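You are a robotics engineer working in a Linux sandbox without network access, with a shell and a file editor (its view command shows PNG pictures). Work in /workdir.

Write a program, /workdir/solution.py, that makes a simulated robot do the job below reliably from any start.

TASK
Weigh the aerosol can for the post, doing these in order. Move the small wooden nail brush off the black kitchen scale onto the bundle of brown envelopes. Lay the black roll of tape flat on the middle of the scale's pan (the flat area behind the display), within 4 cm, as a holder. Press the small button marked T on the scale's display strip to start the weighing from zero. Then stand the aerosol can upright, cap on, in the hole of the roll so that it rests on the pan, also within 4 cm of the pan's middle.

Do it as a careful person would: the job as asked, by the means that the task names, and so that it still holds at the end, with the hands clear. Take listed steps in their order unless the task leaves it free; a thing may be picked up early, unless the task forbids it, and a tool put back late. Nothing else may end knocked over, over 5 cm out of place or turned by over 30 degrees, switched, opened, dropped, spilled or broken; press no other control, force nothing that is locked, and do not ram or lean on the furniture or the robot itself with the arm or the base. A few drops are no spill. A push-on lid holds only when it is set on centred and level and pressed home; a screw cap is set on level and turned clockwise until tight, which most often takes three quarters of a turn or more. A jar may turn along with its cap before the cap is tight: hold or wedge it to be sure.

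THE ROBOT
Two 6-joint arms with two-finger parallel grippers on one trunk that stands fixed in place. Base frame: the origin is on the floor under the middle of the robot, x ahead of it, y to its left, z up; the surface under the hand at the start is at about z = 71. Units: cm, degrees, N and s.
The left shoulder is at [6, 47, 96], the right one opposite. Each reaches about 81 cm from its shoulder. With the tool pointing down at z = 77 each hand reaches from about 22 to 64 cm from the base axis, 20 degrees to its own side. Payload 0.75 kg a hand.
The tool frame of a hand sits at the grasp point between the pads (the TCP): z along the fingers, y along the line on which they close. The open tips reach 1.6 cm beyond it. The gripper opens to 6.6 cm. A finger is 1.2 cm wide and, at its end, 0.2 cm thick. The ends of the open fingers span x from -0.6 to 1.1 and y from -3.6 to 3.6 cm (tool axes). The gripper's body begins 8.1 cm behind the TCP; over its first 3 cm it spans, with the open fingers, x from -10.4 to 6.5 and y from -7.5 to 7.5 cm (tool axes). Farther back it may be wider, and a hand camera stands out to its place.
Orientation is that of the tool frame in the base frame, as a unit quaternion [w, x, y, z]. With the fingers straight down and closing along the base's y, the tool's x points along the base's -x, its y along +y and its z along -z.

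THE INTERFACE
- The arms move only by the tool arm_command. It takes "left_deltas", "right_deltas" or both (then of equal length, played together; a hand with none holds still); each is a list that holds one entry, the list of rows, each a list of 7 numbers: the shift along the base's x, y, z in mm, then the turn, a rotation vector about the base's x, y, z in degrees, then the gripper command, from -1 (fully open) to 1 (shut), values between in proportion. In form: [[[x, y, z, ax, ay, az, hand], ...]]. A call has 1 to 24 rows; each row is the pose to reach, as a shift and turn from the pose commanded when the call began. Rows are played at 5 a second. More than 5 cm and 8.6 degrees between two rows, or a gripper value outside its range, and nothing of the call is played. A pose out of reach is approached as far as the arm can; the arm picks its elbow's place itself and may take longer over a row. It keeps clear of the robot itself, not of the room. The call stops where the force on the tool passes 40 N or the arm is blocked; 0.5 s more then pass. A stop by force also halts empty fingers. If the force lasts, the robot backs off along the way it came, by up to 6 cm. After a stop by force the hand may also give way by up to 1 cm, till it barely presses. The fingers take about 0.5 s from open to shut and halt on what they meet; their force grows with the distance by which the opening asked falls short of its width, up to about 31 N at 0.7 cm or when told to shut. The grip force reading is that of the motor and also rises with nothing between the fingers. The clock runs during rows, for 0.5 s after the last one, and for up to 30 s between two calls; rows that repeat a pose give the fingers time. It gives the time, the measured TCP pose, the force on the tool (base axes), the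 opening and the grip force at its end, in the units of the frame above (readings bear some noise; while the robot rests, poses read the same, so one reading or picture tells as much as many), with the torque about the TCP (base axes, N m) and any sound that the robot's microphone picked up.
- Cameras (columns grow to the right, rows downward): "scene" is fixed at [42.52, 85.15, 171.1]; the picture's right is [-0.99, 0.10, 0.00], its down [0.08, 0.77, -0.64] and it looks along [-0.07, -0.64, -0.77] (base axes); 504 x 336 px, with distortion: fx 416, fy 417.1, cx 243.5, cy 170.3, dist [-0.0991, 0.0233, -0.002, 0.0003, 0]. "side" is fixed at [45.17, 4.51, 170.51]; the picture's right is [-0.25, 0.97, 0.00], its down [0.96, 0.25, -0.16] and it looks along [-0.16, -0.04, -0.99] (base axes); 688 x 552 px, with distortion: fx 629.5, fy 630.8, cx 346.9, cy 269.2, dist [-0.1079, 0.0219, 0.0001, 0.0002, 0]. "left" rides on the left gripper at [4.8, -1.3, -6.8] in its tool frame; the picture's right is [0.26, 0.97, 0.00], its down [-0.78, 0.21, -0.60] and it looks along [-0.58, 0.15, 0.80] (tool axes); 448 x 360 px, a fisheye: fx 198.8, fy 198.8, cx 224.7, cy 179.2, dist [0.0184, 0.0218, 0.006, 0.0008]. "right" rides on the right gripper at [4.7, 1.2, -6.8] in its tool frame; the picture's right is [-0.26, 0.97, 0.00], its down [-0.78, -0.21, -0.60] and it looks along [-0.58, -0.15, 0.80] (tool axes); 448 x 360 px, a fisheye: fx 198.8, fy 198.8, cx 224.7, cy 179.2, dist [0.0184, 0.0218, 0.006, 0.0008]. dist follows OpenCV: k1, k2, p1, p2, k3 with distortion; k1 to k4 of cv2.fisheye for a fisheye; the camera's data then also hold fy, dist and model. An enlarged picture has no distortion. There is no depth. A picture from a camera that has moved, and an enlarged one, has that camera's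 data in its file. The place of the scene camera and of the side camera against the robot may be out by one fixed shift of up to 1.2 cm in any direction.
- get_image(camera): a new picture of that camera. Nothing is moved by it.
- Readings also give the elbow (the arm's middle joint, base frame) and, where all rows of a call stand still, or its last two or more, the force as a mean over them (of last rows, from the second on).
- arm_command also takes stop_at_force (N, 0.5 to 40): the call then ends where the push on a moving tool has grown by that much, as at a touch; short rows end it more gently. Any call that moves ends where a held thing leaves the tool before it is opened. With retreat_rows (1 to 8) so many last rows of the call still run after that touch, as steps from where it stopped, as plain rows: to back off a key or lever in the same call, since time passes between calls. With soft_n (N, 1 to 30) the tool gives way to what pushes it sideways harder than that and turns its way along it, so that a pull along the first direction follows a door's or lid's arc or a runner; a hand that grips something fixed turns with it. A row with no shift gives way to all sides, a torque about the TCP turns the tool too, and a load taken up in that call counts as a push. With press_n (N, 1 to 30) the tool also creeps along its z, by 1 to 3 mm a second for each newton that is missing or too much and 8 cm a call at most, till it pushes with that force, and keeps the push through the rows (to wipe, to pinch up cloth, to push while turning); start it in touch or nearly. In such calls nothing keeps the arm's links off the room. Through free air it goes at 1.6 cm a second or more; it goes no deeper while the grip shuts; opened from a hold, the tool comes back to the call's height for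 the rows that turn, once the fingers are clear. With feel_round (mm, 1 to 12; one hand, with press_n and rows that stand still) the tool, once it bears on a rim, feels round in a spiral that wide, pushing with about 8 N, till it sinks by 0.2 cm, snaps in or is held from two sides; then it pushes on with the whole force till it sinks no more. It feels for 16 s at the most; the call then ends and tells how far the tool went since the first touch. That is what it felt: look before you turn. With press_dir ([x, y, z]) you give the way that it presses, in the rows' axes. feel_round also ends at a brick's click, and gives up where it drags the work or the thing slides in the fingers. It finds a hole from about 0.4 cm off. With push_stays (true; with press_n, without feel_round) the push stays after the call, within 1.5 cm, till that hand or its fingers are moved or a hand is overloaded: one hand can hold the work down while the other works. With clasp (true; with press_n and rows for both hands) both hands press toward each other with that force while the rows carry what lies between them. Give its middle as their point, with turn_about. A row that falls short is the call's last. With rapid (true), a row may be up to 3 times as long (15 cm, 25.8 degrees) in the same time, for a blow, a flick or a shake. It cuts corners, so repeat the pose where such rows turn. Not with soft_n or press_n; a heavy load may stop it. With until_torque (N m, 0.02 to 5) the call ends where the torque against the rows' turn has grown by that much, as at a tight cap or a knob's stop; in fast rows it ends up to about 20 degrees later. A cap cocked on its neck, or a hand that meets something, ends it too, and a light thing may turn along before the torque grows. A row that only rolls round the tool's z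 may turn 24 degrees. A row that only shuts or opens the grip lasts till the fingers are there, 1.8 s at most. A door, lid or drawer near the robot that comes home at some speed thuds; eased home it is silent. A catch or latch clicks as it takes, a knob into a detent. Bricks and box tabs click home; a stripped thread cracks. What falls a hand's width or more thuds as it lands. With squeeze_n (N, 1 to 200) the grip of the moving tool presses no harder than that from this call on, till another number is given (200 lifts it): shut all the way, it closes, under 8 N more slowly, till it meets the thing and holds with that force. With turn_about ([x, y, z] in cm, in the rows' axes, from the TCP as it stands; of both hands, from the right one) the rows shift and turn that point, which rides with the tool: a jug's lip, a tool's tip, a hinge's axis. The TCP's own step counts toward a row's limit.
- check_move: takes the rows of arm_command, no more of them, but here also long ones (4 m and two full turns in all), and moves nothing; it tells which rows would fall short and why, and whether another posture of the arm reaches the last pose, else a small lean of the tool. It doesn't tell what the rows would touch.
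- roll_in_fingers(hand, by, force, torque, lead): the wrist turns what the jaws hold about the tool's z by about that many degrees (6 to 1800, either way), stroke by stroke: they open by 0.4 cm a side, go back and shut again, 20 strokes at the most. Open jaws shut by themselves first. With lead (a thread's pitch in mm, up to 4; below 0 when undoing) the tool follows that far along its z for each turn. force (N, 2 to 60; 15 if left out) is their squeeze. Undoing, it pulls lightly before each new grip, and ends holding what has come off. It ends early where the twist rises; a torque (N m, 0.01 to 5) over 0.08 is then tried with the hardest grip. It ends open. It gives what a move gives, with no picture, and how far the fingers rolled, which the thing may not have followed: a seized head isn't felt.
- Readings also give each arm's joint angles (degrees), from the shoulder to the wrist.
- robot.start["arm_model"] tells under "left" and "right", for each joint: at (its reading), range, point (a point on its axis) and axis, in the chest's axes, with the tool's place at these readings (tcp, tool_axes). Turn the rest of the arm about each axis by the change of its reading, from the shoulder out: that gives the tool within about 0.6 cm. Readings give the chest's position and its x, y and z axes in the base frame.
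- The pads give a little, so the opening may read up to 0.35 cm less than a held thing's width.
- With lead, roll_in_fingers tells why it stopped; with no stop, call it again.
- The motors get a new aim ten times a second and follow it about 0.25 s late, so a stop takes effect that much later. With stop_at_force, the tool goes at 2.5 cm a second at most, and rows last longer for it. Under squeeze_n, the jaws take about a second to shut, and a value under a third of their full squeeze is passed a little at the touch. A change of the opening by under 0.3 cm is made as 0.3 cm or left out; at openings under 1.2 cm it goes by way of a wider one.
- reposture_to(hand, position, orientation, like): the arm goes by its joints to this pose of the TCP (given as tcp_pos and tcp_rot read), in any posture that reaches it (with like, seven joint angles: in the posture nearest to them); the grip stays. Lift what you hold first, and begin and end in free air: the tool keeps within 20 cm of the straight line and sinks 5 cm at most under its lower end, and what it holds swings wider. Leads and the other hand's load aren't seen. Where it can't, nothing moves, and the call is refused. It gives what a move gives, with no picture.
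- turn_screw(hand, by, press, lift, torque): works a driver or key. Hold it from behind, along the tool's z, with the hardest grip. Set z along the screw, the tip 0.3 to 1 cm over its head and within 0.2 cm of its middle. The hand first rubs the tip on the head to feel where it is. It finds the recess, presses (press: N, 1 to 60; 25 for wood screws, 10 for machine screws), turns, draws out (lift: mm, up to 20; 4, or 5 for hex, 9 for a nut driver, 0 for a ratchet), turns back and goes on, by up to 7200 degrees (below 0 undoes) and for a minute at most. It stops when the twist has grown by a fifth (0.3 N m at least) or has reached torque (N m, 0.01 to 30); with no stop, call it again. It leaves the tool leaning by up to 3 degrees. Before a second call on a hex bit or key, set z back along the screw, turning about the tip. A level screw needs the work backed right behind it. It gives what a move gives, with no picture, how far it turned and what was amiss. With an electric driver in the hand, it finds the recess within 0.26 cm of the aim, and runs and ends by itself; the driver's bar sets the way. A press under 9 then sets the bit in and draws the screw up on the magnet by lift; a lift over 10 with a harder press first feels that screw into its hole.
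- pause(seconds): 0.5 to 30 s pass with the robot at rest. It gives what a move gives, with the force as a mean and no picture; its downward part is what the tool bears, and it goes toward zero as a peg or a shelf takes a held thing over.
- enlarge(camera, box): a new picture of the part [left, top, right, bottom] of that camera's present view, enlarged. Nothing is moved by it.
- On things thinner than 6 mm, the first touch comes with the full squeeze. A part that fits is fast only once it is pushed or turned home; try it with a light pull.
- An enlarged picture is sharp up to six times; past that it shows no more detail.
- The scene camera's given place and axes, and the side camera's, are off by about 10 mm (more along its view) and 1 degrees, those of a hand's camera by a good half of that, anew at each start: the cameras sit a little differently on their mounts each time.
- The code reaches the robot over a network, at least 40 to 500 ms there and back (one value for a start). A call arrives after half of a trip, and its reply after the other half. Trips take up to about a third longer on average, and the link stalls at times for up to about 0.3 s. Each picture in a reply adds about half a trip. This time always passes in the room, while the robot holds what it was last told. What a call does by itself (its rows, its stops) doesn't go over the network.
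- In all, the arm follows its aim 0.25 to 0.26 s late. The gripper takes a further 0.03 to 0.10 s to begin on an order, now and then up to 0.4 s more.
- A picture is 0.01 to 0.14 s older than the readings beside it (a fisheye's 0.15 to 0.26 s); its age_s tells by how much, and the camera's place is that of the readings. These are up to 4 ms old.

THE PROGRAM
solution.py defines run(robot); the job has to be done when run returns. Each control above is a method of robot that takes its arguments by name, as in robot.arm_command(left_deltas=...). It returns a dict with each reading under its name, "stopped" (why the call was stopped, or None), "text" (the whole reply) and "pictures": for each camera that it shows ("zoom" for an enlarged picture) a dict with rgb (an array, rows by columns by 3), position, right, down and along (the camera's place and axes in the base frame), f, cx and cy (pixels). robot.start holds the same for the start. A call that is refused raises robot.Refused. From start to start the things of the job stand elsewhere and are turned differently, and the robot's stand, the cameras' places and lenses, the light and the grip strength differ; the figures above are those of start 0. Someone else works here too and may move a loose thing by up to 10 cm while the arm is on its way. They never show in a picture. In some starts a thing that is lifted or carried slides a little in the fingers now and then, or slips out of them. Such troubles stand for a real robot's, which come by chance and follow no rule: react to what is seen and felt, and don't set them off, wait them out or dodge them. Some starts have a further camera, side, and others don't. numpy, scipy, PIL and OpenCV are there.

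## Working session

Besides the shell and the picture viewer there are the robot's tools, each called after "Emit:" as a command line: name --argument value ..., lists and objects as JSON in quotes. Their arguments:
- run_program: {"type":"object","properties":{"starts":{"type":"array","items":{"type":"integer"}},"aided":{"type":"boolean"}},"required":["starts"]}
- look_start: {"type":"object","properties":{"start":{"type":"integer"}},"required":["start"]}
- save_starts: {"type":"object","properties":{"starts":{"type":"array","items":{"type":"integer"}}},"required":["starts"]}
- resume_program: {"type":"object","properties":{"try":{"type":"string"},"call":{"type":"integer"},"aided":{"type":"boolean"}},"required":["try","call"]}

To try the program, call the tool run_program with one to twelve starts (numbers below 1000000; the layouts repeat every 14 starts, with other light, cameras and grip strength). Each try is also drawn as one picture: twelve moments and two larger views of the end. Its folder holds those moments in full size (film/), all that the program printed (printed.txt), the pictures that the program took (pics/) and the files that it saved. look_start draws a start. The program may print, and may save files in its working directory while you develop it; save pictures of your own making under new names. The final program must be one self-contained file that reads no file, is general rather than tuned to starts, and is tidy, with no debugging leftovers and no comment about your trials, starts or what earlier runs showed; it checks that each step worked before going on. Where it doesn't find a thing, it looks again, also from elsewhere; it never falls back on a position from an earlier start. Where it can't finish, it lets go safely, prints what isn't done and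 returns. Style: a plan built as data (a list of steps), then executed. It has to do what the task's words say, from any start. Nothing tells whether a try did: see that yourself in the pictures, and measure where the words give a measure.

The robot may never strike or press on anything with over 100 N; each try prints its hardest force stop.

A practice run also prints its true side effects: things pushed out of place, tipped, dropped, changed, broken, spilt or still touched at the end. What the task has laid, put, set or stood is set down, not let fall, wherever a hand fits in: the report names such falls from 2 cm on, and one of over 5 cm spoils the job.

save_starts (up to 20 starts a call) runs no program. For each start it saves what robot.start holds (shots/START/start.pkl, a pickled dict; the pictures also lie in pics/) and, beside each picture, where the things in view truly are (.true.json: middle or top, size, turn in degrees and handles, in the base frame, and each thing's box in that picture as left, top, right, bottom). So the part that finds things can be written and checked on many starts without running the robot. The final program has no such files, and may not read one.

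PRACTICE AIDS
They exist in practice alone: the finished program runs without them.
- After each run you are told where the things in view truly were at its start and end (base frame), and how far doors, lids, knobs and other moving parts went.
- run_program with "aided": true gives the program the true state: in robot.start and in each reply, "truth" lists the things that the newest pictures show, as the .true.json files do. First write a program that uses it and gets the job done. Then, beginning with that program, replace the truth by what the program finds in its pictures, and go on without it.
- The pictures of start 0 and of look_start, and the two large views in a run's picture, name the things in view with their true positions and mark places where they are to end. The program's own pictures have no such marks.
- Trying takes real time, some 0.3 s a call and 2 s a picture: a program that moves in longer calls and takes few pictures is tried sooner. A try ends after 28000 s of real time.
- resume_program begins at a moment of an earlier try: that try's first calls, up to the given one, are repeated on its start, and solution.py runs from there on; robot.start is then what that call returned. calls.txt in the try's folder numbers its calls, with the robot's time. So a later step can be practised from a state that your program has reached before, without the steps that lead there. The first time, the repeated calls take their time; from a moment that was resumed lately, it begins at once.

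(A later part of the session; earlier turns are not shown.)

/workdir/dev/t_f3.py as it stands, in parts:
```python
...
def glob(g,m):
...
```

```bash
cd /workdir; cat src/c_vision.py; cat dev/t_err.py; cat dev/mont.py dev/ml.py
```

```text
# ---------------------------------------------------------------- finding things in one picture

CLEAR_STEP = np.array([0.10, 7.0, 10.0, 2.5, 0.035])   # per channel: a slope that half convinces
Sighting = namedtuple("Sighting", "pose points pixels normals sigma support seen")


class View:
    """A picture, its lens, and the pose from which it is believed to be taken."""

    def __init__(self, picture):
        self.picture = picture
        self.rgb = picture["rgb"].astype(np.float32)
        axes = np.column_stack([picture[key] for key in ("right", "down", "along")])
        self.pose = self.given = pose(picture["position"], Rotation.from_matrix(axes).as_matrix())
        red, green, blue = cv2.split(self.rgb)
        light = np.log((red + green + blue) / 3 + 12)
        planes = (light, red - blue, np.minimum(red, green) - blue, blue - red, light)
        self.planes = [cv2.GaussianBlur(plane, (0, 0), 0.8) for plane in planes]
        self.free = np.ones(light.shape, np.uint8)
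        if picture.get("model") == "fisheye":
            rows, columns = np.indices(light.shape)
            self.free[np.hypot(columns - picture["cx"], rows - picture["cy"]) > 216] = 0

    def lens(self, points):
        """Pixels of points that are given in the camera's frame."""
        picture, k = self.picture, self.picture.get("dist")
        x, y, z = np.moveaxis(points, -1, 0)
        if picture.get("model") == "fisheye":
            radius = np.hypot(x, y) + 1e-9
            angle = np.minimum(np.arctan2(radius, z), 1.6)
            a2 = angle * angle
            gain = angle * (1 + a2 * (k[0] + a2 * (k[1] + a2 * (k[2] + a2 * k[3])))) / radius
            x, y = x * gain, y * gain
        else:
            x, y = x / np.maximum(z, 1e-2), y / np.maximum(z, 1e-2)
            if k is not None:
                r2 = np.minimum(x * x + y * y, 1.5)
                gain = 1 + r2 * (k[0] + r2 * (k[1] + r2 * k[4]))
                x, y = (x * gain + 2 * k[2] * x * y + k[3] * (r2 + 2 * x * x),
                        y * gain + 2 * k[3] * x * y + k[2] * (r2 + 2 * y * y))
        return np.stack([picture["f"] * x + picture["cx"],
                         picture.get("fy", picture["f"]) * y + picture["cy"]], -1)

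    def project(self, points):
        return self.lens(to_local(self.pose, points))

    def shows(self, pixels):
        return sample(self.free, pixels, cv2.BORDER_CONSTANT) > 0


def sample(plane, pixels, beyond=cv2.BORDER_REPLICATE):
    """The plane's values at an array of pixel positions."""
    grid = np.clip(pixels, -9, 9999).astype(np.float32)
    grid = grid.reshape(-1, pixels.shape[-2], 2)
    values = cv2.remap(plane, grid, None, cv2.INTER_LINEAR, borderMode=beyond)
    return values.reshape(pixels.shape[:-1] + plane.shape[2:])


def conviction(slope, channel):
    """How surely (0 to 1) a drop of this size is an edge."""
    slope = np.where(channel == SHADE, np.abs(slope), np.maximum(slope, 0)) / CLEAR_STEP[channel]
    return slope * slope / (1 + slope * slope)


def trace(view, outline, frame):
    """An outline in the picture: pixels, outward unit normals and pixels per cm."""
    pixels, ahead, outside = (view.project(to_base(frame, outline.points + 0.05 * step))
                              for step in (0, outline.along, outline.out))
    normals = unit(ahead - pixels)[:, ::-1] * (1, -1)
    normals *= np.where(((outside - pixels) * normals).sum(1) < 0, -1, 1)[:, None]
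    density = view.picture["f"] / np.linalg.norm(to_base(frame, outline.points) - view.pose[:3, 3], axis=1)
    return pixels, normals, density


def nearest_edges(view, outline, pixels, normals, density, reach):
    """For each outline point the offset (pixels) of the best edge within reach (cm), and its worth."""
    window = np.clip(reach * density, 2.0, 40.0)
    steps = np.arange(-math.ceil(window.max()) - 2, math.ceil(window.max()) + 2.1, 0.5)
    slope = np.zeros((len(pixels), len(steps) - 2), np.float32)
    for channel in np.unique(outline.channel):
        rows = outline.channel == channel
        spread = (normals[rows, ::-1] * (1, -1) * np.clip(0.08 * density[rows], 0.7, 2.5)[:, None])[:, None]
        line = pixels[rows, None] + normals[rows, None] * steps[:, None]
        profile = sum(sample(view.planes[channel], line + k * spread) for k in range(-2, 3)) / 5
        slope[rows] = profile[:, :-2] - profile[:, 2:]
    channel = outline.channel[:, None]
    size = np.where(channel == SHADE, np.abs(slope), slope)
    steps, before, middle, after = steps[2:-2], size[:, :-2], size[:, 1:-1], size[:, 2:]
    worth = conviction(middle, channel) * (middle >= np.maximum(before, after)) * (middle > 0)
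    worth *= np.abs(steps) <= window[:, None]
    liking = worth * np.abs(middle) ** 0.3 * np.exp(-0.7 * (steps / window[:, None]) ** 2)
    best = (np.arange(len(pixels)), liking.argmax(1))
    bend = np.minimum(before[best] - 2 * middle[best] + after[best], -1e-6)
    return steps[best[1]] + np.clip(0.25 * (before[best] - after[best]) / bend, -0.25, 0.25), worth[best]


def fit(view, outline_of, guess, doubt, reaches=(1.2, 0.9, 0.6, 0.4, 0.25, 0.15), visible=None):
    """Pull an outline onto the picture's edges.  doubt: how far off the guess may be (3 cm, 3 degrees)."""
    doubt, change = np.asarray(doubt, float), np.zeros(6)
    for reach in reaches:
        frame = moved(guess, change[:3], change[3:])
        whole = outline_of(to_local(frame, view.pose[:3, 3]))
        keep = view.shows(view.project(to_base(frame, whole.points)))
        if visible is not None:
            keep &= visible(to_base(frame, whole.points))
        if keep.sum() < 10:
            return None
        outline = select(whole, keep)
        pixels, normals, density = trace(view, outline, frame)
        offsets, worth = nearest_edges(view, outline, pixels, normals, density, reach)
        found = pixels + normals * offsets[:, None]
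        sigma = np.hypot(0.5, 0.04 * density)
        slopes = np.column_stack([
            ((view.project(to_base(moved(frame, step[:3], step[3:]), outline.points)) - pixels) * normals).sum(1)
            for step in 0.01 * np.eye(6)]) / 0.01
        step, miss = np.zeros(6), offsets
        for slack in (reach, reach / 2, reach / 3, reach / 4):
            trust = worth * outline.weight / (1 + (miss / np.hypot(sigma, slack * density)) ** 2) ** 2
            weighted = slopes.T * trust / np.hypot(sigma, reach * density / 2) ** 2
            step = np.linalg.solve(weighted @ slopes + np.diag(doubt ** -2.0), weighted @ offsets - change / doubt ** 2)
            miss = offsets - slopes @ step
        change += step
    trust = worth * outline.weight / (1 + (miss / (3 * sigma)) ** 2) ** 2
    good = trust > 0.15
    return Sighting(moved(guess, change[:3], change[3:]), outline.points[good], found[good], normals[good],
                    (sigma / np.sqrt(trust + 1e-9))[good], trust.sum() / outline.weight.sum(),
                    outline.weight.sum() / whole.weight.sum())


def peaks(score, count, spacing):
    """The cells (row, column) of a map's best local maxima."""
    summit = (score >= cv2.dilate(score, np.ones((spacing, spacing), np.uint8))) & (score > 0.15)
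    cells = np.argwhere(summit)
    return [tuple(cell) for cell in cells[np.argsort(-score[summit])[:count]]]


def search_flat(view, outline_of, height, attitudes, area, count=3, cell=0.25, slack=3):
    """Likely poses of a low thing.  attitudes: its possible poses at x = y = 0; area: x0, y0, x1, y1."""
    margin = round(15 / cell)
    xs, ys = (np.arange(area[k] - 15, area[k + 2] + 15, cell) for k in (0, 1))
    pixels = view.project(np.stack(np.broadcast_arrays(xs[None], ys[:, None], height), -1))
    free = cv2.erode(view.shows(pixels).astype(np.uint8), np.ones((3, 3), np.uint8)).astype(np.float32)
    maps, slopes = {}, {}

    def evidence(channel, way):
        if channel not in slopes:
            plane = cv2.GaussianBlur(sample(view.planes[channel], pixels), (0, 0), 0.6)
            slopes[channel] = [cv2.Sobel(plane, cv2.CV_32F, *order) / -8 for order in ((1, 0), (0, 1))]
        if (channel, way) not in maps:
            (sx, sy), (c, s, _) = slopes[channel], level(way * 22.5)
            aligned = (sx * c + sy * s) ** 2 / (sx * sx + sy * sy + 1e-9)
            sure = (conviction(sx * c + sy * s, channel) * aligned ** 2 * free).astype(np.float32)
            sure = cv2.dilate(sure, cv2.getStructuringElement(cv2.MORPH_ELLIPSE, (2 * slack - 1,) * 2))
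            sure = cv2.GaussianBlur(np.maximum(sure, 0.2 * (1 - free)), (0, 0), slack / 2)
            maps[channel, way] = np.ascontiguousarray(sure[::2, ::2])
        return maps[channel, way]

    rows, columns = (len(ys) + 1) // 2 - margin, (len(xs) + 1) // 2 - margin
    scores = np.zeros((len(attitudes), rows, columns), np.float32)
    for score, attitude in zip(scores, attitudes):
        outline = outline_of(to_local(attitude, UP * 500))
        offsets = np.round(to_base(attitude, outline.points)[:, :2] / cell / 2).astype(int) + margin // 2
        outward = outline.out @ attitude[:3, :3].T
        for (i, j), out, channel, weight in zip(offsets, outward, outline.channel, outline.weight):
            score += weight * evidence(channel, round(bearing(out) / 22.5) % 16)[j:j + rows, i:i + columns]
        score /= outline.weight.sum()
    return [moved(attitudes[scores[:, j, i].argmax()], (xs[2 * i + margin], ys[2 * j + margin], 0))
            for j, i in peaks(scores.max(0), count, 5)]


def search_standing_can(view, foot, area, count=3):
    """Likely poses of the upright can: a yellow cap over a paler, less yellow body."""
    xs, ys = (np.arange(area[k], area[k + 2], 0.5) for k in (0, 1))
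    grid = np.stack(np.broadcast_arrays(xs[None], ys[:, None], foot), -1)
    toward = unit((view.pose[:3, 3] - grid) * (1, 1, 0))
    red, green, blue = cv2.split(cv2.GaussianBlur(view.rgb, (0, 0), 1.0))
    yellow = np.clip((2 * np.minimum(red, green) - red - blue) / (red + 40) / 0.25, 0, 1) * view.free
    pale = np.clip(np.minimum(blue, green) / 90, 0, 1) * (1 - yellow) * view.free
    navy = np.clip((blue - red) / 20, 0, 1) * view.free

    def share(plane, sides, heights):
        return np.mean([sample(plane, view.project(
            grid + np.cross(UP, toward) * side + toward * math.sqrt(max(0, 8 - side * side)) + UP * height),
            cv2.BORDER_CONSTANT) for side in sides for height in heights], 0)

    cap = share(yellow, (-2, 0, 2), (17.3, 19, 20.8)) - share(yellow, (-3.9, 3.9), (17.5, 20))
    body = share(pale, (-2, 0, 2), (7, 11, 14.5)) - 0.4 * share(pale, (-3.9, 3.9), (7, 13))
    score = (cap * (0.6 + 0.3 * body + 0.2 * share(navy, (-1.5, 1.5), (1.0, 2.0, 16.0)))).astype(np.float32)
    return [pose(grid[cell]) for cell in peaks(score, count, 5)]


import sys,pickle,time,json
exec(open('src/a_geometry.py').read()+open('src/b_shapes.py').read()+open('src/c_vision.py').read())
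sys.path.insert(0,'dev')
from mont import mont
NAMES={'scale':'kitchen scale','bundle':'bundle of envelopes','brush':'nail brush','tape':'duct tape','can':'air freshener can'}
def truth_poses(T):
    return {k:flat_pose(*T[n]['centre'][:2],T[n]['foot_top_z'][0],T[n]['yaw']) for k,n in NAMES.items() if n in T}
def find(view,name,P,r=9):
    sh=SHAPES[name]; x,y,z=P[:3,3]; area=(x-r,y-r,x+r,y+r)
    if name=='can': c=search_standing_can(view,z,area)
    else:
        c=search_flat(view,sh.outline,z+sh.height,[flat_pose(0,0,z,a) for a in (np.arange(0,sh.period,6) if sh.period else [0])],area)
    res=[fit(view,sh.outline,g,(1,1,1.5,4,4,6)) for g in c]; res=[s for s in res if s]
    return max(res,key=lambda s:s.support*min(1,s.seen+.3)) if res else None
def draw(view,S,sc=1):
    im=cv2.resize(view.picture['rgb'][:,:,::-1],None,fx=sc,fy=sc); im=(255*(im/255.)**0.7).astype(np.uint8).copy(); y=15
    for n,s in S.items():
        if s is None: continue
        for p in s.pixels: cv2.circle(im,tuple(np.round((p+.5)*sc-.5).astype(int)),1,(0,255,0) if s.support>0.45 else (0,0,255),-1)
        cv2.putText(im,f'{n} {s.support:.2f} {s.seen:.2f}',(5,y),0,.45,(0,255,255),1); y+=14
    return im
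if __name__=='__main__':
    s=sys.argv[1]; L=pickle.load(open(f'runs/003_start{s}/log.pkl','rb')); TP=truth_poses(pickle.load(open(f'runs/003_start{s}/meta.pkl','rb'))['truth'])
    ims=[]
    for i in map(int,sys.argv[2:]):
        t=time.time(); v=View(L[i]['pic']); S={n:find(v,n,P) for n,P in TP.items()}; print(i,L[i]['tag'],time.time()-t)
        ims.append(draw(v,S,600/v.rgb.shape[1]))
    cv2.imwrite('view/a.png',mont(ims,3))
import pickle,sys,cv2,numpy as np
def mont(ims,cols,scale=1.0):
    h=max(i.shape[0] for i in ims); w=max(i.shape[1] for i in ims)
    rows=(len(ims)+cols-1)//cols
    M=np.zeros((rows*h,cols*w,3),np.uint8)
    for k,i in enumerate(ims):
        M[k//cols*h:k//cols*h+i.shape[0],k%cols*w:k%cols*w+i.shape[1]]=i
    if scale!=1: M=cv2.resize(M,None,fx=scale,fy=scale,interpolation=cv2.INTER_AREA if scale<1 else cv2.INTER_CUBIC)
    return M
if __name__=='__main__':
    cam=sys.argv[1]; out=sys.argv[2]; cols=int(sys.argv[3]); ids=sys.argv[4:]
    ims=[]
    for i in ids:
        s=pickle.load(open(f'shots/{i}/start.pkl','rb'))
        if cam not in s['pictures']: continue
        im=s['pictures'][cam]['rgb'][:,:,::-1].copy()
        cv2.putText(im,i,(5,20),0,0.7,(0,255,0),2); ims.append(im)
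    cv2.imwrite(out,mont(ims,cols))
import pickle,sys,cv2,numpy as np
sys.path.insert(0,'dev')
from mont import mont
L=pickle.load(open(sys.argv[1]+'/log.pkl','rb')); cols=int(sys.argv[2]); sc=float(sys.argv[3]); ids=[int(a) for a in sys.argv[4:]] or range(len(L))
ims=[]
for i in ids:
    im=L[i]['pic']['rgb'][:,:,::-1].copy(); cv2.putText(im,f"{i} {L[i]['tag']}",(5,15),0,0.5,(0,255,0),1); ims.append(im); print(i,L[i]['cam'],im.shape,L[i]['tag'])
cv2.imwrite('view/a.png',mont(ims,cols,sc))
```

```bash
cd /workdir; cat dev/base0.py; cat dev/t_f3.py; cat dev/t_fr.py
```

```text
import numpy as np, cv2, pickle, math, time
from scipy.spatial.transform import Rotation as Rot
def q2R(q): return Rot.from_quat([q[1],q[2],q[3],q[0]]).as_matrix()
def toolR(head,pitch,roll=0):
    h,p=math.radians(head),math.radians(pitch)
    z=np.array([math.cos(h)*math.cos(p),math.sin(h)*math.cos(p),-math.sin(p)])
    y=np.array([-math.sin(h),math.cos(h),0]); x=np.cross(y,z)
    return np.stack([x,y,z],1)@Rot.from_euler('z',roll,degrees=True).as_matrix()
def project(pic,P):
    P=np.asarray(P,float); d=P-pic['position']
    X,Y,Z=d@pic['right'],d@pic['down'],d@pic['along']
    k=pic.get('dist'); fy=pic.get('fy',pic['f'])
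    if pic.get('model')=='fisheye':
        r=np.hypot(X,Y)+1e-12; th=np.arctan2(r,Z); t2=th*th
        s=th*(1+t2*(k[0]+t2*(k[1]+t2*(k[2]+t2*k[3]))))/r; x,y=X*s,Y*s
    else:
        x,y=X/Z,Y/Z
        if k is not None:
            r2=x*x+y*y; s=1+r2*(k[0]+r2*(k[1]+r2*k[4]))
            x,y=x*s+2*k[2]*x*y+k[3]*(r2+2*x*x),y*s+k[2]*(r2+2*y*y)+2*k[3]*x*y
    return np.stack([pic['f']*x+pic['cx'],fy*y+pic['cy']],-1)
class Bot:
    def __init__(s,robot):
        s.r=robot; s.last=dict(robot.start); s.grip={'left':-1,'right':-1}; s.log=[]
    def up(s,r,tag=''):
        s.last.update({k:v for k,v in r.items() if k!='pictures'}); return r
    def pose(s,h): return np.array(s.last[h+'_tcp_pos']),q2R(s.last[h+'_tcp_rot'])
    def delta(s,h,dp,rv=(0,0,0),grip=None,step=3.0,hold=1,**kw):
        dp=np.array(dp,float); rv=np.array(rv,float)
        n=int(max(1,math.ceil(np.linalg.norm(dp)/step),math.ceil(np.linalg.norm(rv)/7)))
        n=min(n,24-hold)
        if grip is not None: s.grip[h]=grip
        rows=[[*(dp*10*min(1,k/n)),*(rv*min(1,k/n)),s.grip[h]] for k in range(1,n+1+hold)]
        rows=[[float(x) for x in r] for r in rows]
        return s.up(s.r.arm_command(**{h+'_deltas':[rows]},**kw))
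    def goto(s,h,p,R=None,**kw):
        p0,R0=s.pose(h)
        rv=np.zeros(3) if R is None else Rot.from_matrix(R@R0.T).as_rotvec(degrees=True)
        return s.delta(h,np.array(p)-p0,rv,**kw)
    def pic(s,cam,box=None,tag=''):
        r=s.r.get_image(camera=cam) if box is None else s.r.enlarge(camera=cam,box=[int(b) for b in box])
        s.up(r); p=list(r['pictures'].values())[0]
        s.log.append(dict(cam=cam,box=box,tag=tag,pic=p,state={k:v for k,v in s.last.items() if k not in('pictures','scene','left','right','side','zoom')}))
        return r
    def show(s,h,tag=''):
        L=s.last; print(tag,'t',L['t'],L[h+'_tcp_pos'],L[h+'_tcp_rot'],'F',L[h+'_contact_force'],'J',L[h+'_joint angles'],'op',L[h+'_opening'],L[h+'_finger_force'],L['stopped'])
    def save(s): pickle.dump(s.log,open('log.pkl','wb'))
exec(open('dev/t_err.py').read().split("if __name__")[0])
from scipy.optimize import least_squares
np.set_printoptions(precision=2,suppress=True,linewidth=200)
def tool(st,h):
    q=st[h+'_tcp_rot']; return pose(st[h+'_tcp_pos'],Rotation.from_quat(list(q[1:])+list(q[:1])).as_matrix())
G=[]
for s in (2,3,4,6,13):
    L=pickle.load(open(f'runs/003_start{s}/log.pkl','rb'))
    for h in HANDS:
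        g=[]
        for e in L:
            if e['cam']==h and e['tag'].startswith('fing'):
                v=View(e['pic']); v.given=inverse(tool(e['state'],h))@v.given; v.pose=v.given; v.o=e['state'][h+'_opening']/2; g.append(v)
        G.append(g)
ZS=np.array([1.6,.6,-.6,-2.])
def outl(m,o):
    A=np.c_[m[0:4],m[4:8],ZS]; B=np.c_[m[8:12],m[12:16],ZS]; parts=[]
    t=np.linspace(1.5,-1.9,18)
    for sg in (-1,1):
        for W,out in ((A,(1,0,0)),(B,(-1,0,0))):
            if W is B and o<3: continue
            P=np.c_[np.interp(-t,-ZS,W[:,0]),sg*(o*m[16]+np.interp(-t,-ZS,W[:,1])),t]
            parts.append(edge(P,unit(np.gradient(P,axis=0)),np.array(out,float),SHADE))
        if o>3:
            u=np.linspace(.2,.8,4)[:,None]; P=(A[0]*[1,0,1]+[0,B[0,1],0])*u+B[0]*(1-u); P[:,1]=sg*(P[:,1]+o*m[16]); parts.append(edge(P,np.array([1.,0,0]),UP,SHADE,2))
    return join(*parts)

d=1.6-ZS
m=np.r_[.5+.15*d,.1+.42*d,-.5-.3*d,.0+.05*d,1.0]; m0=m.copy(); E=np.zeros((10,6))
def glob(g,m):
    sh=np.stack(np.meshgrid(*[np.arange(-1.3,1.31,.065)]*3),-1).reshape(-1,3); sc=0
    for v in g:
        v.pose=v.given; o=outl(m,v.o); px,n,den=trace(v,o,np.eye(4)); pl=cv2.GaussianBlur(v.planes[SHADE],(0,0),1.0)
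        for a in range(0,1):
            P=v.project(o.points[None]-sh[:,None])
            c=np.concatenate([conviction(sample(pl,Q-n)-sample(pl,Q+n),np.array(SHADE))@o.weight for Q in np.array_split(P,4)])
        sc=sc+c
    k=sc.argmax(); return sh[k],sc[k]
def joint(ks,reaches):
  global m,E
  for reach in reaches:
    C=[]
    for k in ks:
        for v in G[k]:
            v.pose=moved(v.given,E[k,:3],E[k,3:]); o=outl(m,v.o); px,n,den=trace(v,o,np.eye(4)); off,w=nearest_edges(v,o,px,n,den,reach)
            C.append((k,v,px+n*off[:,None],n,w*v.shows(px)*o.weight))
    def res(p):
        m=p[:17]; E=p[17:].reshape(10,6); r=[]
        for k,v,f,n,w in C:
            v.pose=moved(v.given,E[k,:3],E[k,3:]); r.append(((v.project(outl(m,v.o).points)-f)*n).sum(1)*w/max(1,reach*10))
        r=np.concatenate(r); r=np.sign(r)*np.sqrt(np.log1p(r*r))
        return np.r_[r,(E/[.4,.4,.4,.35,.35,.35]).ravel(),(m-m0)/np.r_[[.5]*16,.03],(m[0]+m[8])/.05]
    r=least_squares(res,np.r_[m,E.ravel()],max_nfev=8); m=r.x[:17]; E=r.x[17:].reshape(10,6)
  print(m[:16].reshape(4,4),m[16]); print(np.sqrt(np.mean(r.fun**2)))
for rep in range(3):
    for k in range(10):
        t,sc=glob(G[k],m); E[k]=np.r_[t,0,0,0]; print(k,t,round(sc),end='; ')
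    joint(range(10) if rep else (4,5),(.2,.15,.1,.07))
print(E)
ims=[]
for k in (0,3,4,7):
    for v in G[k]:
        v.pose=moved(v.given,E[k,:3],E[k,3:]); im=np.clip(255*(v.rgb[:,:,::-1]/160.)**0.7,0,255).astype(np.uint8).copy()
        for p in v.project(outl(m,v.o).points): cv2.circle(im,tuple(np.round(p).astype(int)),1,(0,0,255),-1)
        ims.append(im[130:400])
cv2.imwrite('view/a.png',mont(ims,3))
exec(open('dev/t_err.py').read().split("if __name__")[0])
np.set_printoptions(precision=2,suppress=True,linewidth=200)
C=pickle.load(open('runs/004_start2/calls.pkl','rb')); h='right'
def tool(st,h):
    q=st[h+'_tcp_rot']; return pose(st[h+'_tcp_pos'],Rotation.from_quat(list(q[1:])+list(q[:1])).as_matrix())
S=np.array([6,-47,96.]); Y=np.array([0,1.,0])
def fk(q):
    R0=turn(UP*q[0]); e=S+30.58*(R0@turn(Y*(q[1]+11.24)))[:,2]; R2=R0@turn(Y*(q[1]+q[2])); w=e+30*R2[:,2]; R3=R2@turn(UP*q[3]); R=R3@turn(Y*q[4])@turn(UP*q[5])
    return pose(w+19.97*R[:,2],R),np.array([S,S,e,w,w,w]),np.array([UP,R0[:,1],R0[:,1],R2[:,2],R3[:,1],R[:,2]])
def jac(q):
    T,p,a=fk(q); return np.vstack([np.radians(np.cross(a,T[:3,3]-p)).T,a.T])
cmd=tool(C[0][2],h); X=[];W=[]
for i,(n,kw,r) in enumerate(C):
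    if n=='refused': print(kw); continue
    if h+'_tcp_pos' not in r: continue
    if h+'_deltas' in kw:
        row=np.array(kw[h+'_deltas'][0][-1]); cmd=moved(cmd,row[:3]/10,row[3:6])
    q=np.array(r[h+'_joint angles'])[[0,1,3,4,5,6]]; T=tool(r,h); J=jac(q)
    if n=='reposture_to': cmd=pose(kw['position'],Rotation.from_quat(kw['orientation'][1:]+kw['orientation'][:1]).as_matrix())
    e=np.r_[cmd[:3,3]-T[:3,3],turn_of(cmd[:3,:3]@T[:3,:3].T)]; dq=np.linalg.solve(J,e)
    w=np.r_[np.array(r[h+'_contact_force']),np.array(r[h+'_torque'])]; tau=-(J[:3].T@w[:3]/np.radians(1)/100+J[3:].T@w[3:])
    if 2<=i<33: X.append(dq);W.append(tau)
    if 2<i<15 or i>=33: print(i,n[:3],'tcp',T[:3,3],'fk',(fk(q)[0][:3,3]-T[:3,3]).round(1),'e',e[:3].round(1),'dq',dq.round(1),'tau',tau.round(1),'Fz',w[2],(r['stopped'] or '')[:60])
X=np.array(X);W=np.array(W)
for j in range(6):
    c=np.polyfit(W[:,j],X[:,j],1); print(j,c,np.std(X[:,j]-np.polyval(c,W[:,j])),X[:,j].min(),X[:,j].max())
for i in (35,49): print([l for l in C[i][2]['text'].split('\n') if not l.startswith(('left','right_','chest'))])
```

```bash
cd /workdir; cat dev/e3.py; cat dev/t_err2.py dev/t_err3.py; python3 -c "
import pickle,numpy as np
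s=pickle.load(open('shots/0/start.pkl','rb'))
print([k for k in s])
print(s['arm_model'])
print(s['text'][:3000])
"; cat shots/0/pics/*side*.true.json | head -120
```

```text
def run(robot):
    b=Bot(robot); T={t['name']:t for t in robot.start['truth']}
    rng=np.random.default_rng(1); calls=[]
    ac=robot.arm_command
    class P:
        def __getattr__(s,n):
            f=getattr(robot,n)
            if not callable(f): return f
            def g(**kw):
                r=f(**kw); calls.append((n,kw,{k:v for k,v in r.items() if k not in('pictures','truth','scene','side','left','right','zoom')})); return r
            return g
    b.r=P(); calls.append(('start',{}, {k:v for k,v in robot.start.items() if k not in('pictures','truth','scene','side','left','right')}))
    h='right'
    b.goto('left',[25,45,103],toolR(0,90))
    b.goto(h,[36,-18,100],toolR(20,80))
    for k in range(30):
        if k%3==0: b.goto(h,[rng.uniform(28,40),rng.uniform(-22,-2),rng.uniform(83,95)],toolR(rng.uniform(10,60),rng.uniform(65,90)))
        else: b.delta(h,rng.normal(0,1.0,3))
    # touch the table
    b.goto(h,[34,-14,82],toolR(40,90),grip=1); b.goto(h,[34,-14,77],toolR(40,90))
    b.delta(h,[0,0,-7],step=.5,stop_at_force=5); b.delta(h,[0,0,0]); b.delta(h,[0,0,-1]); b.delta(h,[0,0,-1]); b.delta(h,[0,0,2]); b.delta(h,[0,0,2]); b.delta(h,[0,0,4])
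    b.delta(h,[0,0,-9],step=.5,stop_at_force=8); b.delta(h,[0,0,5]);b.delta(h,[0,0,-8],step=.5,stop_at_force=3); b.delta(h,[0,0,8])
    bt=np.array(T['kitchen scale tare button']['centre'])
    b.goto(h,bt+[0,0,8],toolR(40,90))
    for z in (5,3.5,2.8): b.goto(h,bt+[0,0,z],toolR(40,90))
    b.pic(h,None,'pre'); sd=robot.start['pictures']['scene']; u,v=project(sd,bt); box=[u-42,v-28,u+42,v+28]; b.pic('scene',box,'pre')
    b.delta(h,[0,0,0],hold=4,press_n=6); b.pic('scene',box,'6'); b.pic(h,None,'6')
    b.delta(h,[0,0,4]); b.pic('scene',box,'after')
    b.goto(h,[30,-25,100],toolR(40,70),grip=-1)
    try:
        R=toolR(42,15); q=Rot.from_matrix(R).as_quat()
        b.up(b.r.reposture_to(hand=h,position=[38,-18,102],orientation=[float(q[3]),*map(float,q[:3])],like=[42,-20,0,140,0,-30,0]))
    except robot.Refused as e: calls.append(('refused',str(e),{}))
    for k in range(12):
        if k%3==0:
            p=np.array([rng.uniform(36,46),rng.uniform(-8,6),rng.uniform(88,98)])
            if k==0: p[2]=102
            b.goto(h,p,toolR(np.degrees(np.arctan2(p[1]+47,p[0]-6)),15)); b.pic(h,None,'side')
        else: b.delta(h,rng.normal(0,1.0,3))
    pickle.dump(calls,open('calls.pkl','wb')); b.save()
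exec(open('dev/t_err.py').read().split("if __name__")[0])
from scipy.optimize import least_squares
D={}
for s in (2,3,4,6,13):
    L=pickle.load(open(f'runs/003_start{s}/log.pkl','rb')); M=pickle.load(open(f'runs/003_start{s}/meta.pkl','rb')); TP=truth_poses(M['truth'])
    D[s]=[]
    for i,e in enumerate(L):
        if e['tag'].startswith('fing') or e['tag'] in('half','shut'): continue
        v=View(e['pic']); S={n:find(v,n,P) for n,P in TP.items()}; S={n:x for n,x in S.items() if x and x.support>0.55 and x.seen>.6}
        if not S: continue
        TQ={}
        for n,x in S.items():
            dy=bearing(x.pose[:3,0])-bearing(TP[n][:3,0]); per=SHAPES[n].period
            TQ[n]=moved(TP[n],twist=UP*(dy if per==0 else per*round(dy/per)))
        def res(d):
            v.pose=moved(v.given,d[:3],d[3:]); return np.concatenate([((v.project(to_base(TQ[n],x.points))-x.pixels)*x.normals).sum(1)/x.sigma for n,x in S.items()]+[d/[3,3,3,8,8,8]])
        r=least_squares(res,np.zeros(6)); r=least_squares(res,r.x,loss='soft_l1'); sd=np.sqrt(np.diag(np.linalg.inv(r.jac.T@r.jac)))
        D[s].append(dict(i=i,TQ=TQ,cam=e['cam'],tag=e['tag'],d=r.x,sd=sd,H=r.jac.T@r.jac,rms=np.sqrt(np.mean(r.fun**2)),S={n:tuple(x) for n,x in S.items()},given=v.given,state=e['state']))
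pickle.dump(D,open('dev/err.pkl','wb'))
np.set_printoptions(precision=1,suppress=True,linewidth=200)
for s in (4,):
    for e in D[s]:
        if e['cam'] in HANDS:
            h=e['cam']; tcp=np.array(e['state'][h+'_tcp_pos']); T=moved(e['given'],e['d'][:3],e['d'][3:])@inverse(e['given'])
            print(s,e['tag'],'dtcp',to_base(T,tcp)-tcp,'rot',e['d'][3:],f"sd {e['sd'][3:].max():.1f} rms {e['rms']:.1f}",np.round(e['state'][h+'_joint angles']).astype(int)[[0,1,3,4,5,6]])
        elif e['tag']=='full': print(s,e['cam'],e['d'],e['rms'])
exec(open('dev/t_err.py').read().split("if __name__")[0])
np.set_printoptions(precision=2,suppress=True,linewidth=200)
D=pickle.load(open('dev/err.pkl','rb'))
def fk(m,q):
    T=np.eye(4); pts=[];axs=[]
    for k in (0,1,3,4,5,6):
        p=to_base(T,np.array(m['point'][k])+[0,0,96]); a=T[:3,:3]@unit(m['axis'][k]); pts.append(p); axs.append(a)
        R=turn(a*(q[k]-m['at'][k])); T=pose(p-R@p,R)@T
    return np.array(pts),np.array(axs),to_base(T,np.array(m['tcp'])+[0,0,96])
for s in D:
    M=pickle.load(open(f'runs/003_start{s}/meta.pkl','rb'))
    for h in HANDS:
        m=M['start']['arm_model'][h]; E=[e for e in D[s] if e['cam']==h and e['rms']<1.2 and e['sd'][3:].max()<.6]
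        A=[];b=[];W=[]
        for e in E:
            pts,axs,tcp=fk(m,e['state'][h+'_joint angles']); c=e['given'][:3,3]; Rt=e['given'][:3,:3]
            J=np.vstack([np.radians(np.cross(axs,c-pts)).T,axs.T]); Z=np.zeros((3,3))
            A.append(np.hstack([J,np.block([[Rt,Z],[Z,Rt]]),np.vstack([np.eye(3),Z])])); b.append(e['d']); W.append(np.linalg.inv(np.linalg.inv(e['H'])+np.diag([.1,.1,.1,.2,.2,.2])**2))
        pr=np.array([3]*6+[.4]*3+[.4]*3+[.5]*3)
        H=sum(a.T@w@a for a,w in zip(A,W))+np.diag(pr**-2.); x=np.linalg.solve(H,sum(a.T@w@y for a,w,y in zip(A,W,b)))
        r=np.array([y-a@x for a,y in zip(A,b)])
        print(s,h,len(E),'joint',x[:6],'eye',x[6:12],'base',x[12:],'res',r.std(0))
['stopped', 'text', 't', 'left_tcp_pos', 'left_tcp_rot', 'left_contact_force', 'left_torque', 'left_opening', 'left_finger_force', 'left_joint angles', 'left_elbow', 'right_tcp_pos', 'right_tcp_rot', 'right_contact_force', 'right_torque', 'right_opening', 'right_finger_force', 'right_joint angles', 'right_elbow', 'chest position', 'chest axes', 'pictures', 'arm_model']
{'left': {'at': [60.61, 17.84, 0.01, 66.53, 0.04, 96.38, 60.52], 'range': [[-175.0, 175.0], [-104.0, 70.0], [0.0, 0.0], [2.0, 178.0], [-175.0, 175.0], [-105.0, 126.0], [-175.0, 175.0]], 'point': [[6.0, 47.0, -4.8], [6.0, 47.0, 0.0], [6.0, 47.0, 0.0], [13.29, 34.06, 26.73], [23.06, 16.71, 28.7], [27.94, 8.04, 29.68], [27.87, 8.16, 19.21]], 'axis': [[0.0, 0.0, -1.0], [0.8713, 0.4908, 0.0], [0.0, 0.0, 0.0], [0.8713, 0.4908, 0.0], [-0.4884, 0.8671, -0.0982], [0.8713, 0.4907, -0.0007], [0.007, -0.011, 0.9999]], 'slides': [False, False, False, False, False, False, False], 'tcp': [27.81, 8.26, 9.71], 'tool_axes': [[-1.0, 0.0009, 0.0062], [0.0009, 0.9999, 0.011], [-0.0062, 0.011, -0.9999]]}, 'right': {'at': [40.38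, 8.11, 0.0, 95.78, -0.04, 76.91, 40.29], 'range': [[-175.0, 175.0], [-104.0, 70.0], [0.0, 0.0], [2.0, 178.0], [-175.0, 175.0], [-105.0, 126.0], [-175.0, 175.0]], 'point': [[6.0, -47.0, -4.81], [6.0, -47.0, 0.0], [6.0, -47.0, 0.0], [13.72, -40.44, 28.86], [28.51, -27.86, 24.05], [35.9, -21.57, 21.65], [35.79, -21.67, 11.18]], 'axis': [[0.0, 0.0, 1.0], [-0.6479, 0.7618, 0.0], [0.0, 0.0, 0.0], [-0.6479, 0.7618, 0.0], [0.7394, 0.6289, -0.2402], [-0.648, 0.7617, -0.0006], [-0.0103, -0.0096, -0.9999]], 'slides': [False, False, False, False, False, False, False], 'tcp': [35.7, -21.76, 1.68], 'tool_axes': [[-1.0, -0.0009, 0.0095], [-0.001, 1.0, -0.0096], [-0.0095, -0.0096, -0.9999]]}}
t: 0.0
left_tcp_pos: [27.81, 8.28, 105.71]
left_tcp_rot: [-0.004, 0.001, 1.0, 0.005]
left_contact_force: [-0.6, 0.0, 1.1]
left_torque: [0.05, -0.01, 0.03]
left_opening: 6.6
left_finger_force: 0.0
left_joint angles: [60.6, 17.8, 0.0, 66.5, 0.0, 96.4, 60.5]
left_elbow: [13.29, 34.09, 122.69]
right_tcp_pos: [35.7, -21.78, 97.68]
right_tcp_rot: [-0.004, 0.0, 1.0, -0.005]
right_contact_force: [0.0, -0.5, -0.5]
right_torque: [0.04, 0.01, -0.02]
right_opening: 6.6
right_finger_force: 0.1
right_joint angles: [40.4, 8.1, 0.0, 95.8, 0.0, 76.9, 40.3]
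right_elbow: [13.71, -40.42, 124.89]
chest position: [0.01, 0.01, 95.99]
chest axes: [[1.0, -0.0002, 0.0], [0.0002, 1.0, 0.0], [0.0, 0.0, 1.0]]
{"time_s": 0.0, "things": [{"name": "nail brush", "centre": [38.5, 4.0, 74.5], "size": [9.5, 3.6, 3.4], "yaw": -89.0, "tilt": 0, "foot_top_z": [72.8, 76.2], "box": [322, 309, 387, 345]}, {"name": "bundle of envelopes", "centre": [46.2, 25.5, 71.7], "size": [22.4, 11.4, 1.4], "yaw": -135.0, "tilt": 0, "foot_top_z": [71.0, 72.4], "box": [408, 331, 547, 498]}, {"name": "duct tape", "centre": [36.6, -27.3, 73.4], "size": [11.5, 11.5, 4.8], "yaw": -4.0, "tilt": 0, "foot_top_z": [71.0, 75.8], "box": [122, 223, 203, 301]}, {"name": "kitchen scale pan", "top": [43.8, 0.0, 72.8], "size": [14.6, 14.0], "yaw": -90.0}, {"name": "kitchen scale tare button", "centre": [33.4, -5.5, 72.9], "handles": [[33.4, -5.5, 73.1]], "moves": "slides", "axis": [0.0, 0.0, -1.0], "now": -0.0, "shut_open": [0.0, 0.2], "box": [297, 274, 309, 286]}, {"name": "air freshener can", "centre": [52.4, -18.9, 80.7], "size": [5.7, 5.7, 19.5], "yaw": 127.0, "tilt": 0, "foot_top_z": [71.0, 90.5], "box": [163, 356, 206, 399]}, {"name": "lid", "centre": [52.4, -18.9, 90.0], "size": [5.7, 5.7, 5.2], "yaw": 127.0, "tilt": 0, "foot_top_z": [87.4, 92.6], "box": [124, 355, 179, 401]}, {"name": "kitchen scale", "centre": [42.0, 0.0, 71.9], "size": [17.0, 22.0, 1.8], "yaw": -90.0, "tilt": 0, "foot_top_z": [71.0, 72.8], "box": [252, 263, 390, 425]}, {"name": "front short carton flap", "centre": [77.5, -27.1, 85.5], "handles": [[83.7, -26.8, 85.5]], "moves": "turns", "axis": [0.05, -1.0, 0.0], "pivot": [71.1, -27.4, 85.5], "now": -0.0, "shut_open": [0.0, 160.0], "box": [43, 498, 62, 556]}]}
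```

View /workdir/start0/pics/000_scene.png

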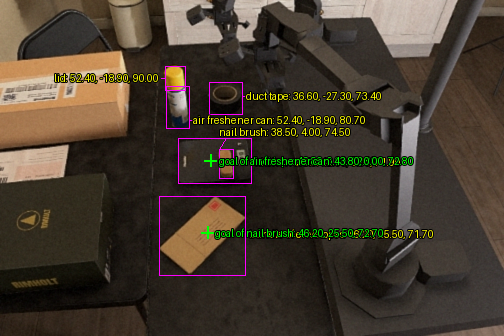

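View /workdir/start0/pics/000_side.png

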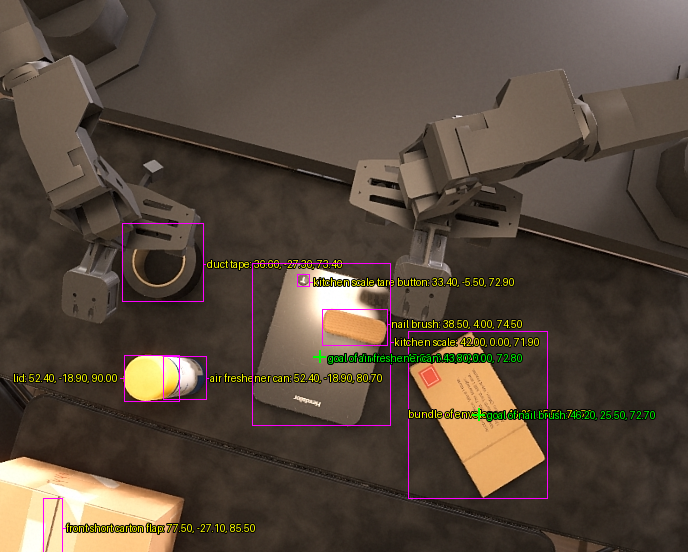

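```bash
cd /workdir; cat > dev/lay.py <<'E'
import json,glob,pickle,numpy as np
for s in range(20):
    T={}
    for f in glob.glob(f'shots/{s}/pics/*.true.json'):
        for t in json.load(open(f))['things']: T[t['name']]=t
    st=pickle.load(open(f'shots/{s}/start.pkl','rb'))
    g=lambda n:'%5.1f %5.1f'%tuple(T[n]['centre'][:2])+(' %4d'%T[n]['yaw'] if n in('nail brush','bundle of envelopes','kitchen scale') else '') if n in T else '-'
    print(s,'| sc',g('kitchen scale'),'| br',g('nail brush'),'| env',g('bundle of envelopes'),'| tape',g('duct tape'),'| can',g('air freshener can'),'| L',np.round(st['left_tcp_pos']),'R',np.round(st['right_tcp_pos']),'scene',np.round(st['pictures']['scene']['position']),st['chest position'][2])
E
python3 dev/lay.py
```

```text
0 | sc  42.0   0.0  -90 | br  38.5   4.0  -89 | env  46.2  25.5 -135 | tape  36.6 -27.3 | can  52.4 -18.9 | L [ 28.   8. 106.] R [ 36. -22.  98.] scene [ 43.  85. 171.] 95.99
1 | sc  37.0   0.0  -90 | br  37.7   5.4 -168 | env  40.1  36.8   77 | tape  28.4 -30.7 | can  47.1 -24.1 | L [ 33.  13. 105.] R [ 38. -16.  97.] scene [ -9. -32. 162.] 96.02
2 | sc  47.0   0.0  -90 | br  43.5  -3.1   95 | env  53.3  22.5 -109 | tape  41.4 -29.4 | can  69.4 -17.2 | L [40. 12. 97.] R [ 42. -24. 100.] scene [ 77.  42. 151.] 96.0
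3 | sc  47.0   5.0  -90 | br  47.3   6.7   18 | env  60.0  30.1  178 | tape  39.5 -22.8 | can  62.7 -19.8 | L [ 32.  15. 104.] R [ 33. -12. 105.] scene [ 86. -26. 153.] 96.0
4 | sc  42.0   5.0  -90 | br  38.8  10.2   14 | env  48.3  31.0 -159 | tape  33.6 -15.2 | can  56.4 -16.1 | L [ 37.  20. 102.] R [ 38. -16.  95.] scene [ 84.   6. 154.] 96.0
5 | sc  42.0  -5.0  -90 | br  38.7  -6.6  131 | env  44.9  33.4   86 | tape  33.6 -20.9 | can  60.5 -24.8 | L [ 34.  11. 105.] R [ 32. -16. 104.] scene [131.  41. 161.] 96.01
6 | sc  47.0   5.0  -90 | br  47.4   9.7   -7 | env  63.2  28.8   59 | tape  45.4 -16.5 | can  67.5 -17.7 | L [ 32.  14. 103.] R [ 39. -14.  96.] scene [103.  12. 147.] 96.0
7 | sc  42.0  -5.0  -90 | br  36.1  -2.3  -77 | env  49.7  18.8   23 | tape  39.6 -25.2 | can  60.7 -25.3 | L [ 34.  10. 103.] R [ 41. -26. 103.] scene [ 97. -38. 130.] 96.0
8 | sc  42.0   0.0  -90 | br  45.3   1.2  -21 | env  57.8  19.1  177 | tape  35.1 -31.2 | can  46.5 -27.5 | L [ 33.  12. 101.] R [ 37. -26.  98.] scene [ 93. -72. 170.] 96.0
9 | sc  42.0  -5.0  -90 | br  49.4   0.6  175 | env  41.3  21.3  -56 | tape  32.6 -22.1 | can  47.1 -31.0 | L [34. 11. 99.] R [ 37. -20.  97.] scene [113.   3. 173.] 96.0
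10 | sc  42.0   5.0  -90 | br  49.1   9.3   46 | env  48.0  30.0 -166 | tape  33.7 -21.2 | can  58.2  -3.6 | L [ 32.  16. 103.] R [ 34. -11.  98.] scene [ 69.  66. 127.] 95.99
11 | sc  47.0  -5.0  -90 | br  46.9   0.3    8 | env  48.4  32.6 -124 | tape  40.4 -29.3 | can  55.4 -22.4 | L [ 34.   8. 101.] R [ 39. -21. 101.] scene [-15. -34. 149.] 96.01
12 | sc  37.0   5.0  -90 | br  36.0   1.8  129 | env  46.3  32.3  163 | tape  31.4 -25.3 | can  58.2  -8.6 | L [47. 27. 97.] R [ 33. -12.  99.] scene [ 70. -46. 145.] 96.0
13 | sc  47.0   5.0  -90 | br  42.5   2.6   94 | env  59.0  32.4  -12 | tape  45.2 -20.4 | can  60.7 -18.3 | L [38. 18. 97.] R [ 40. -13.  95.] scene [121. -39. 162.] 95.99
14 | sc  42.0   0.0  -90 | br  38.5   4.0  -89 | env  46.2  25.5 -135 | tape  36.6 -27.3 | can  52.4 -18.9 | L [40. 11. 96.] R [ 37. -20. 102.] scene [100. -70. 154.] 96.01
15 | sc  37.0   0.0  -90 | br  37.7   5.4 -168 | env  40.1  36.8   77 | tape  28.4 -30.7 | can  47.1 -24.1 | L [39. 15. 96.] R [ 31. -17. 106.] scene [ 94.  16. 148.] 96.01
16 | sc  47.0   0.0  -90 | br  43.5  -3.1   95 | env  53.3  22.5 -109 | tape  41.4 -29.4 | can  69.4 -17.2 | L [ 33.  13. 103.] R [ 42. -25. 100.] scene [118.  -1. 180.] 96.01
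17 | sc  47.0   5.0  -90 | br  47.3   6.7   18 | env  60.0  30.1  178 | tape  39.5 -22.8 | can  62.7 -19.8 | L [ 31.  17. 105.] R [ 40. -14.  95.] scene [ 76. -44. 148.] 96.0
18 | sc  42.0   5.0  -90 | br  38.8  10.2   14 | env  48.3  31.0 -159 | tape  33.6 -15.2 | can  56.4 -16.1 | L [ 32.  15. 103.] R [ 39. -16.  98.] scene [117. -21. 165.] 96.0
19 | sc  42.0  -5.0  -90 | br  38.7  -6.6  131 | env  44.9  33.4   87 | tape  33.6 -20.9 | can  60.5 -24.8 | L [39. 15. 97.] R [ 41. -26.  96.] scene [ 81.  72. 131.] 95.99
```

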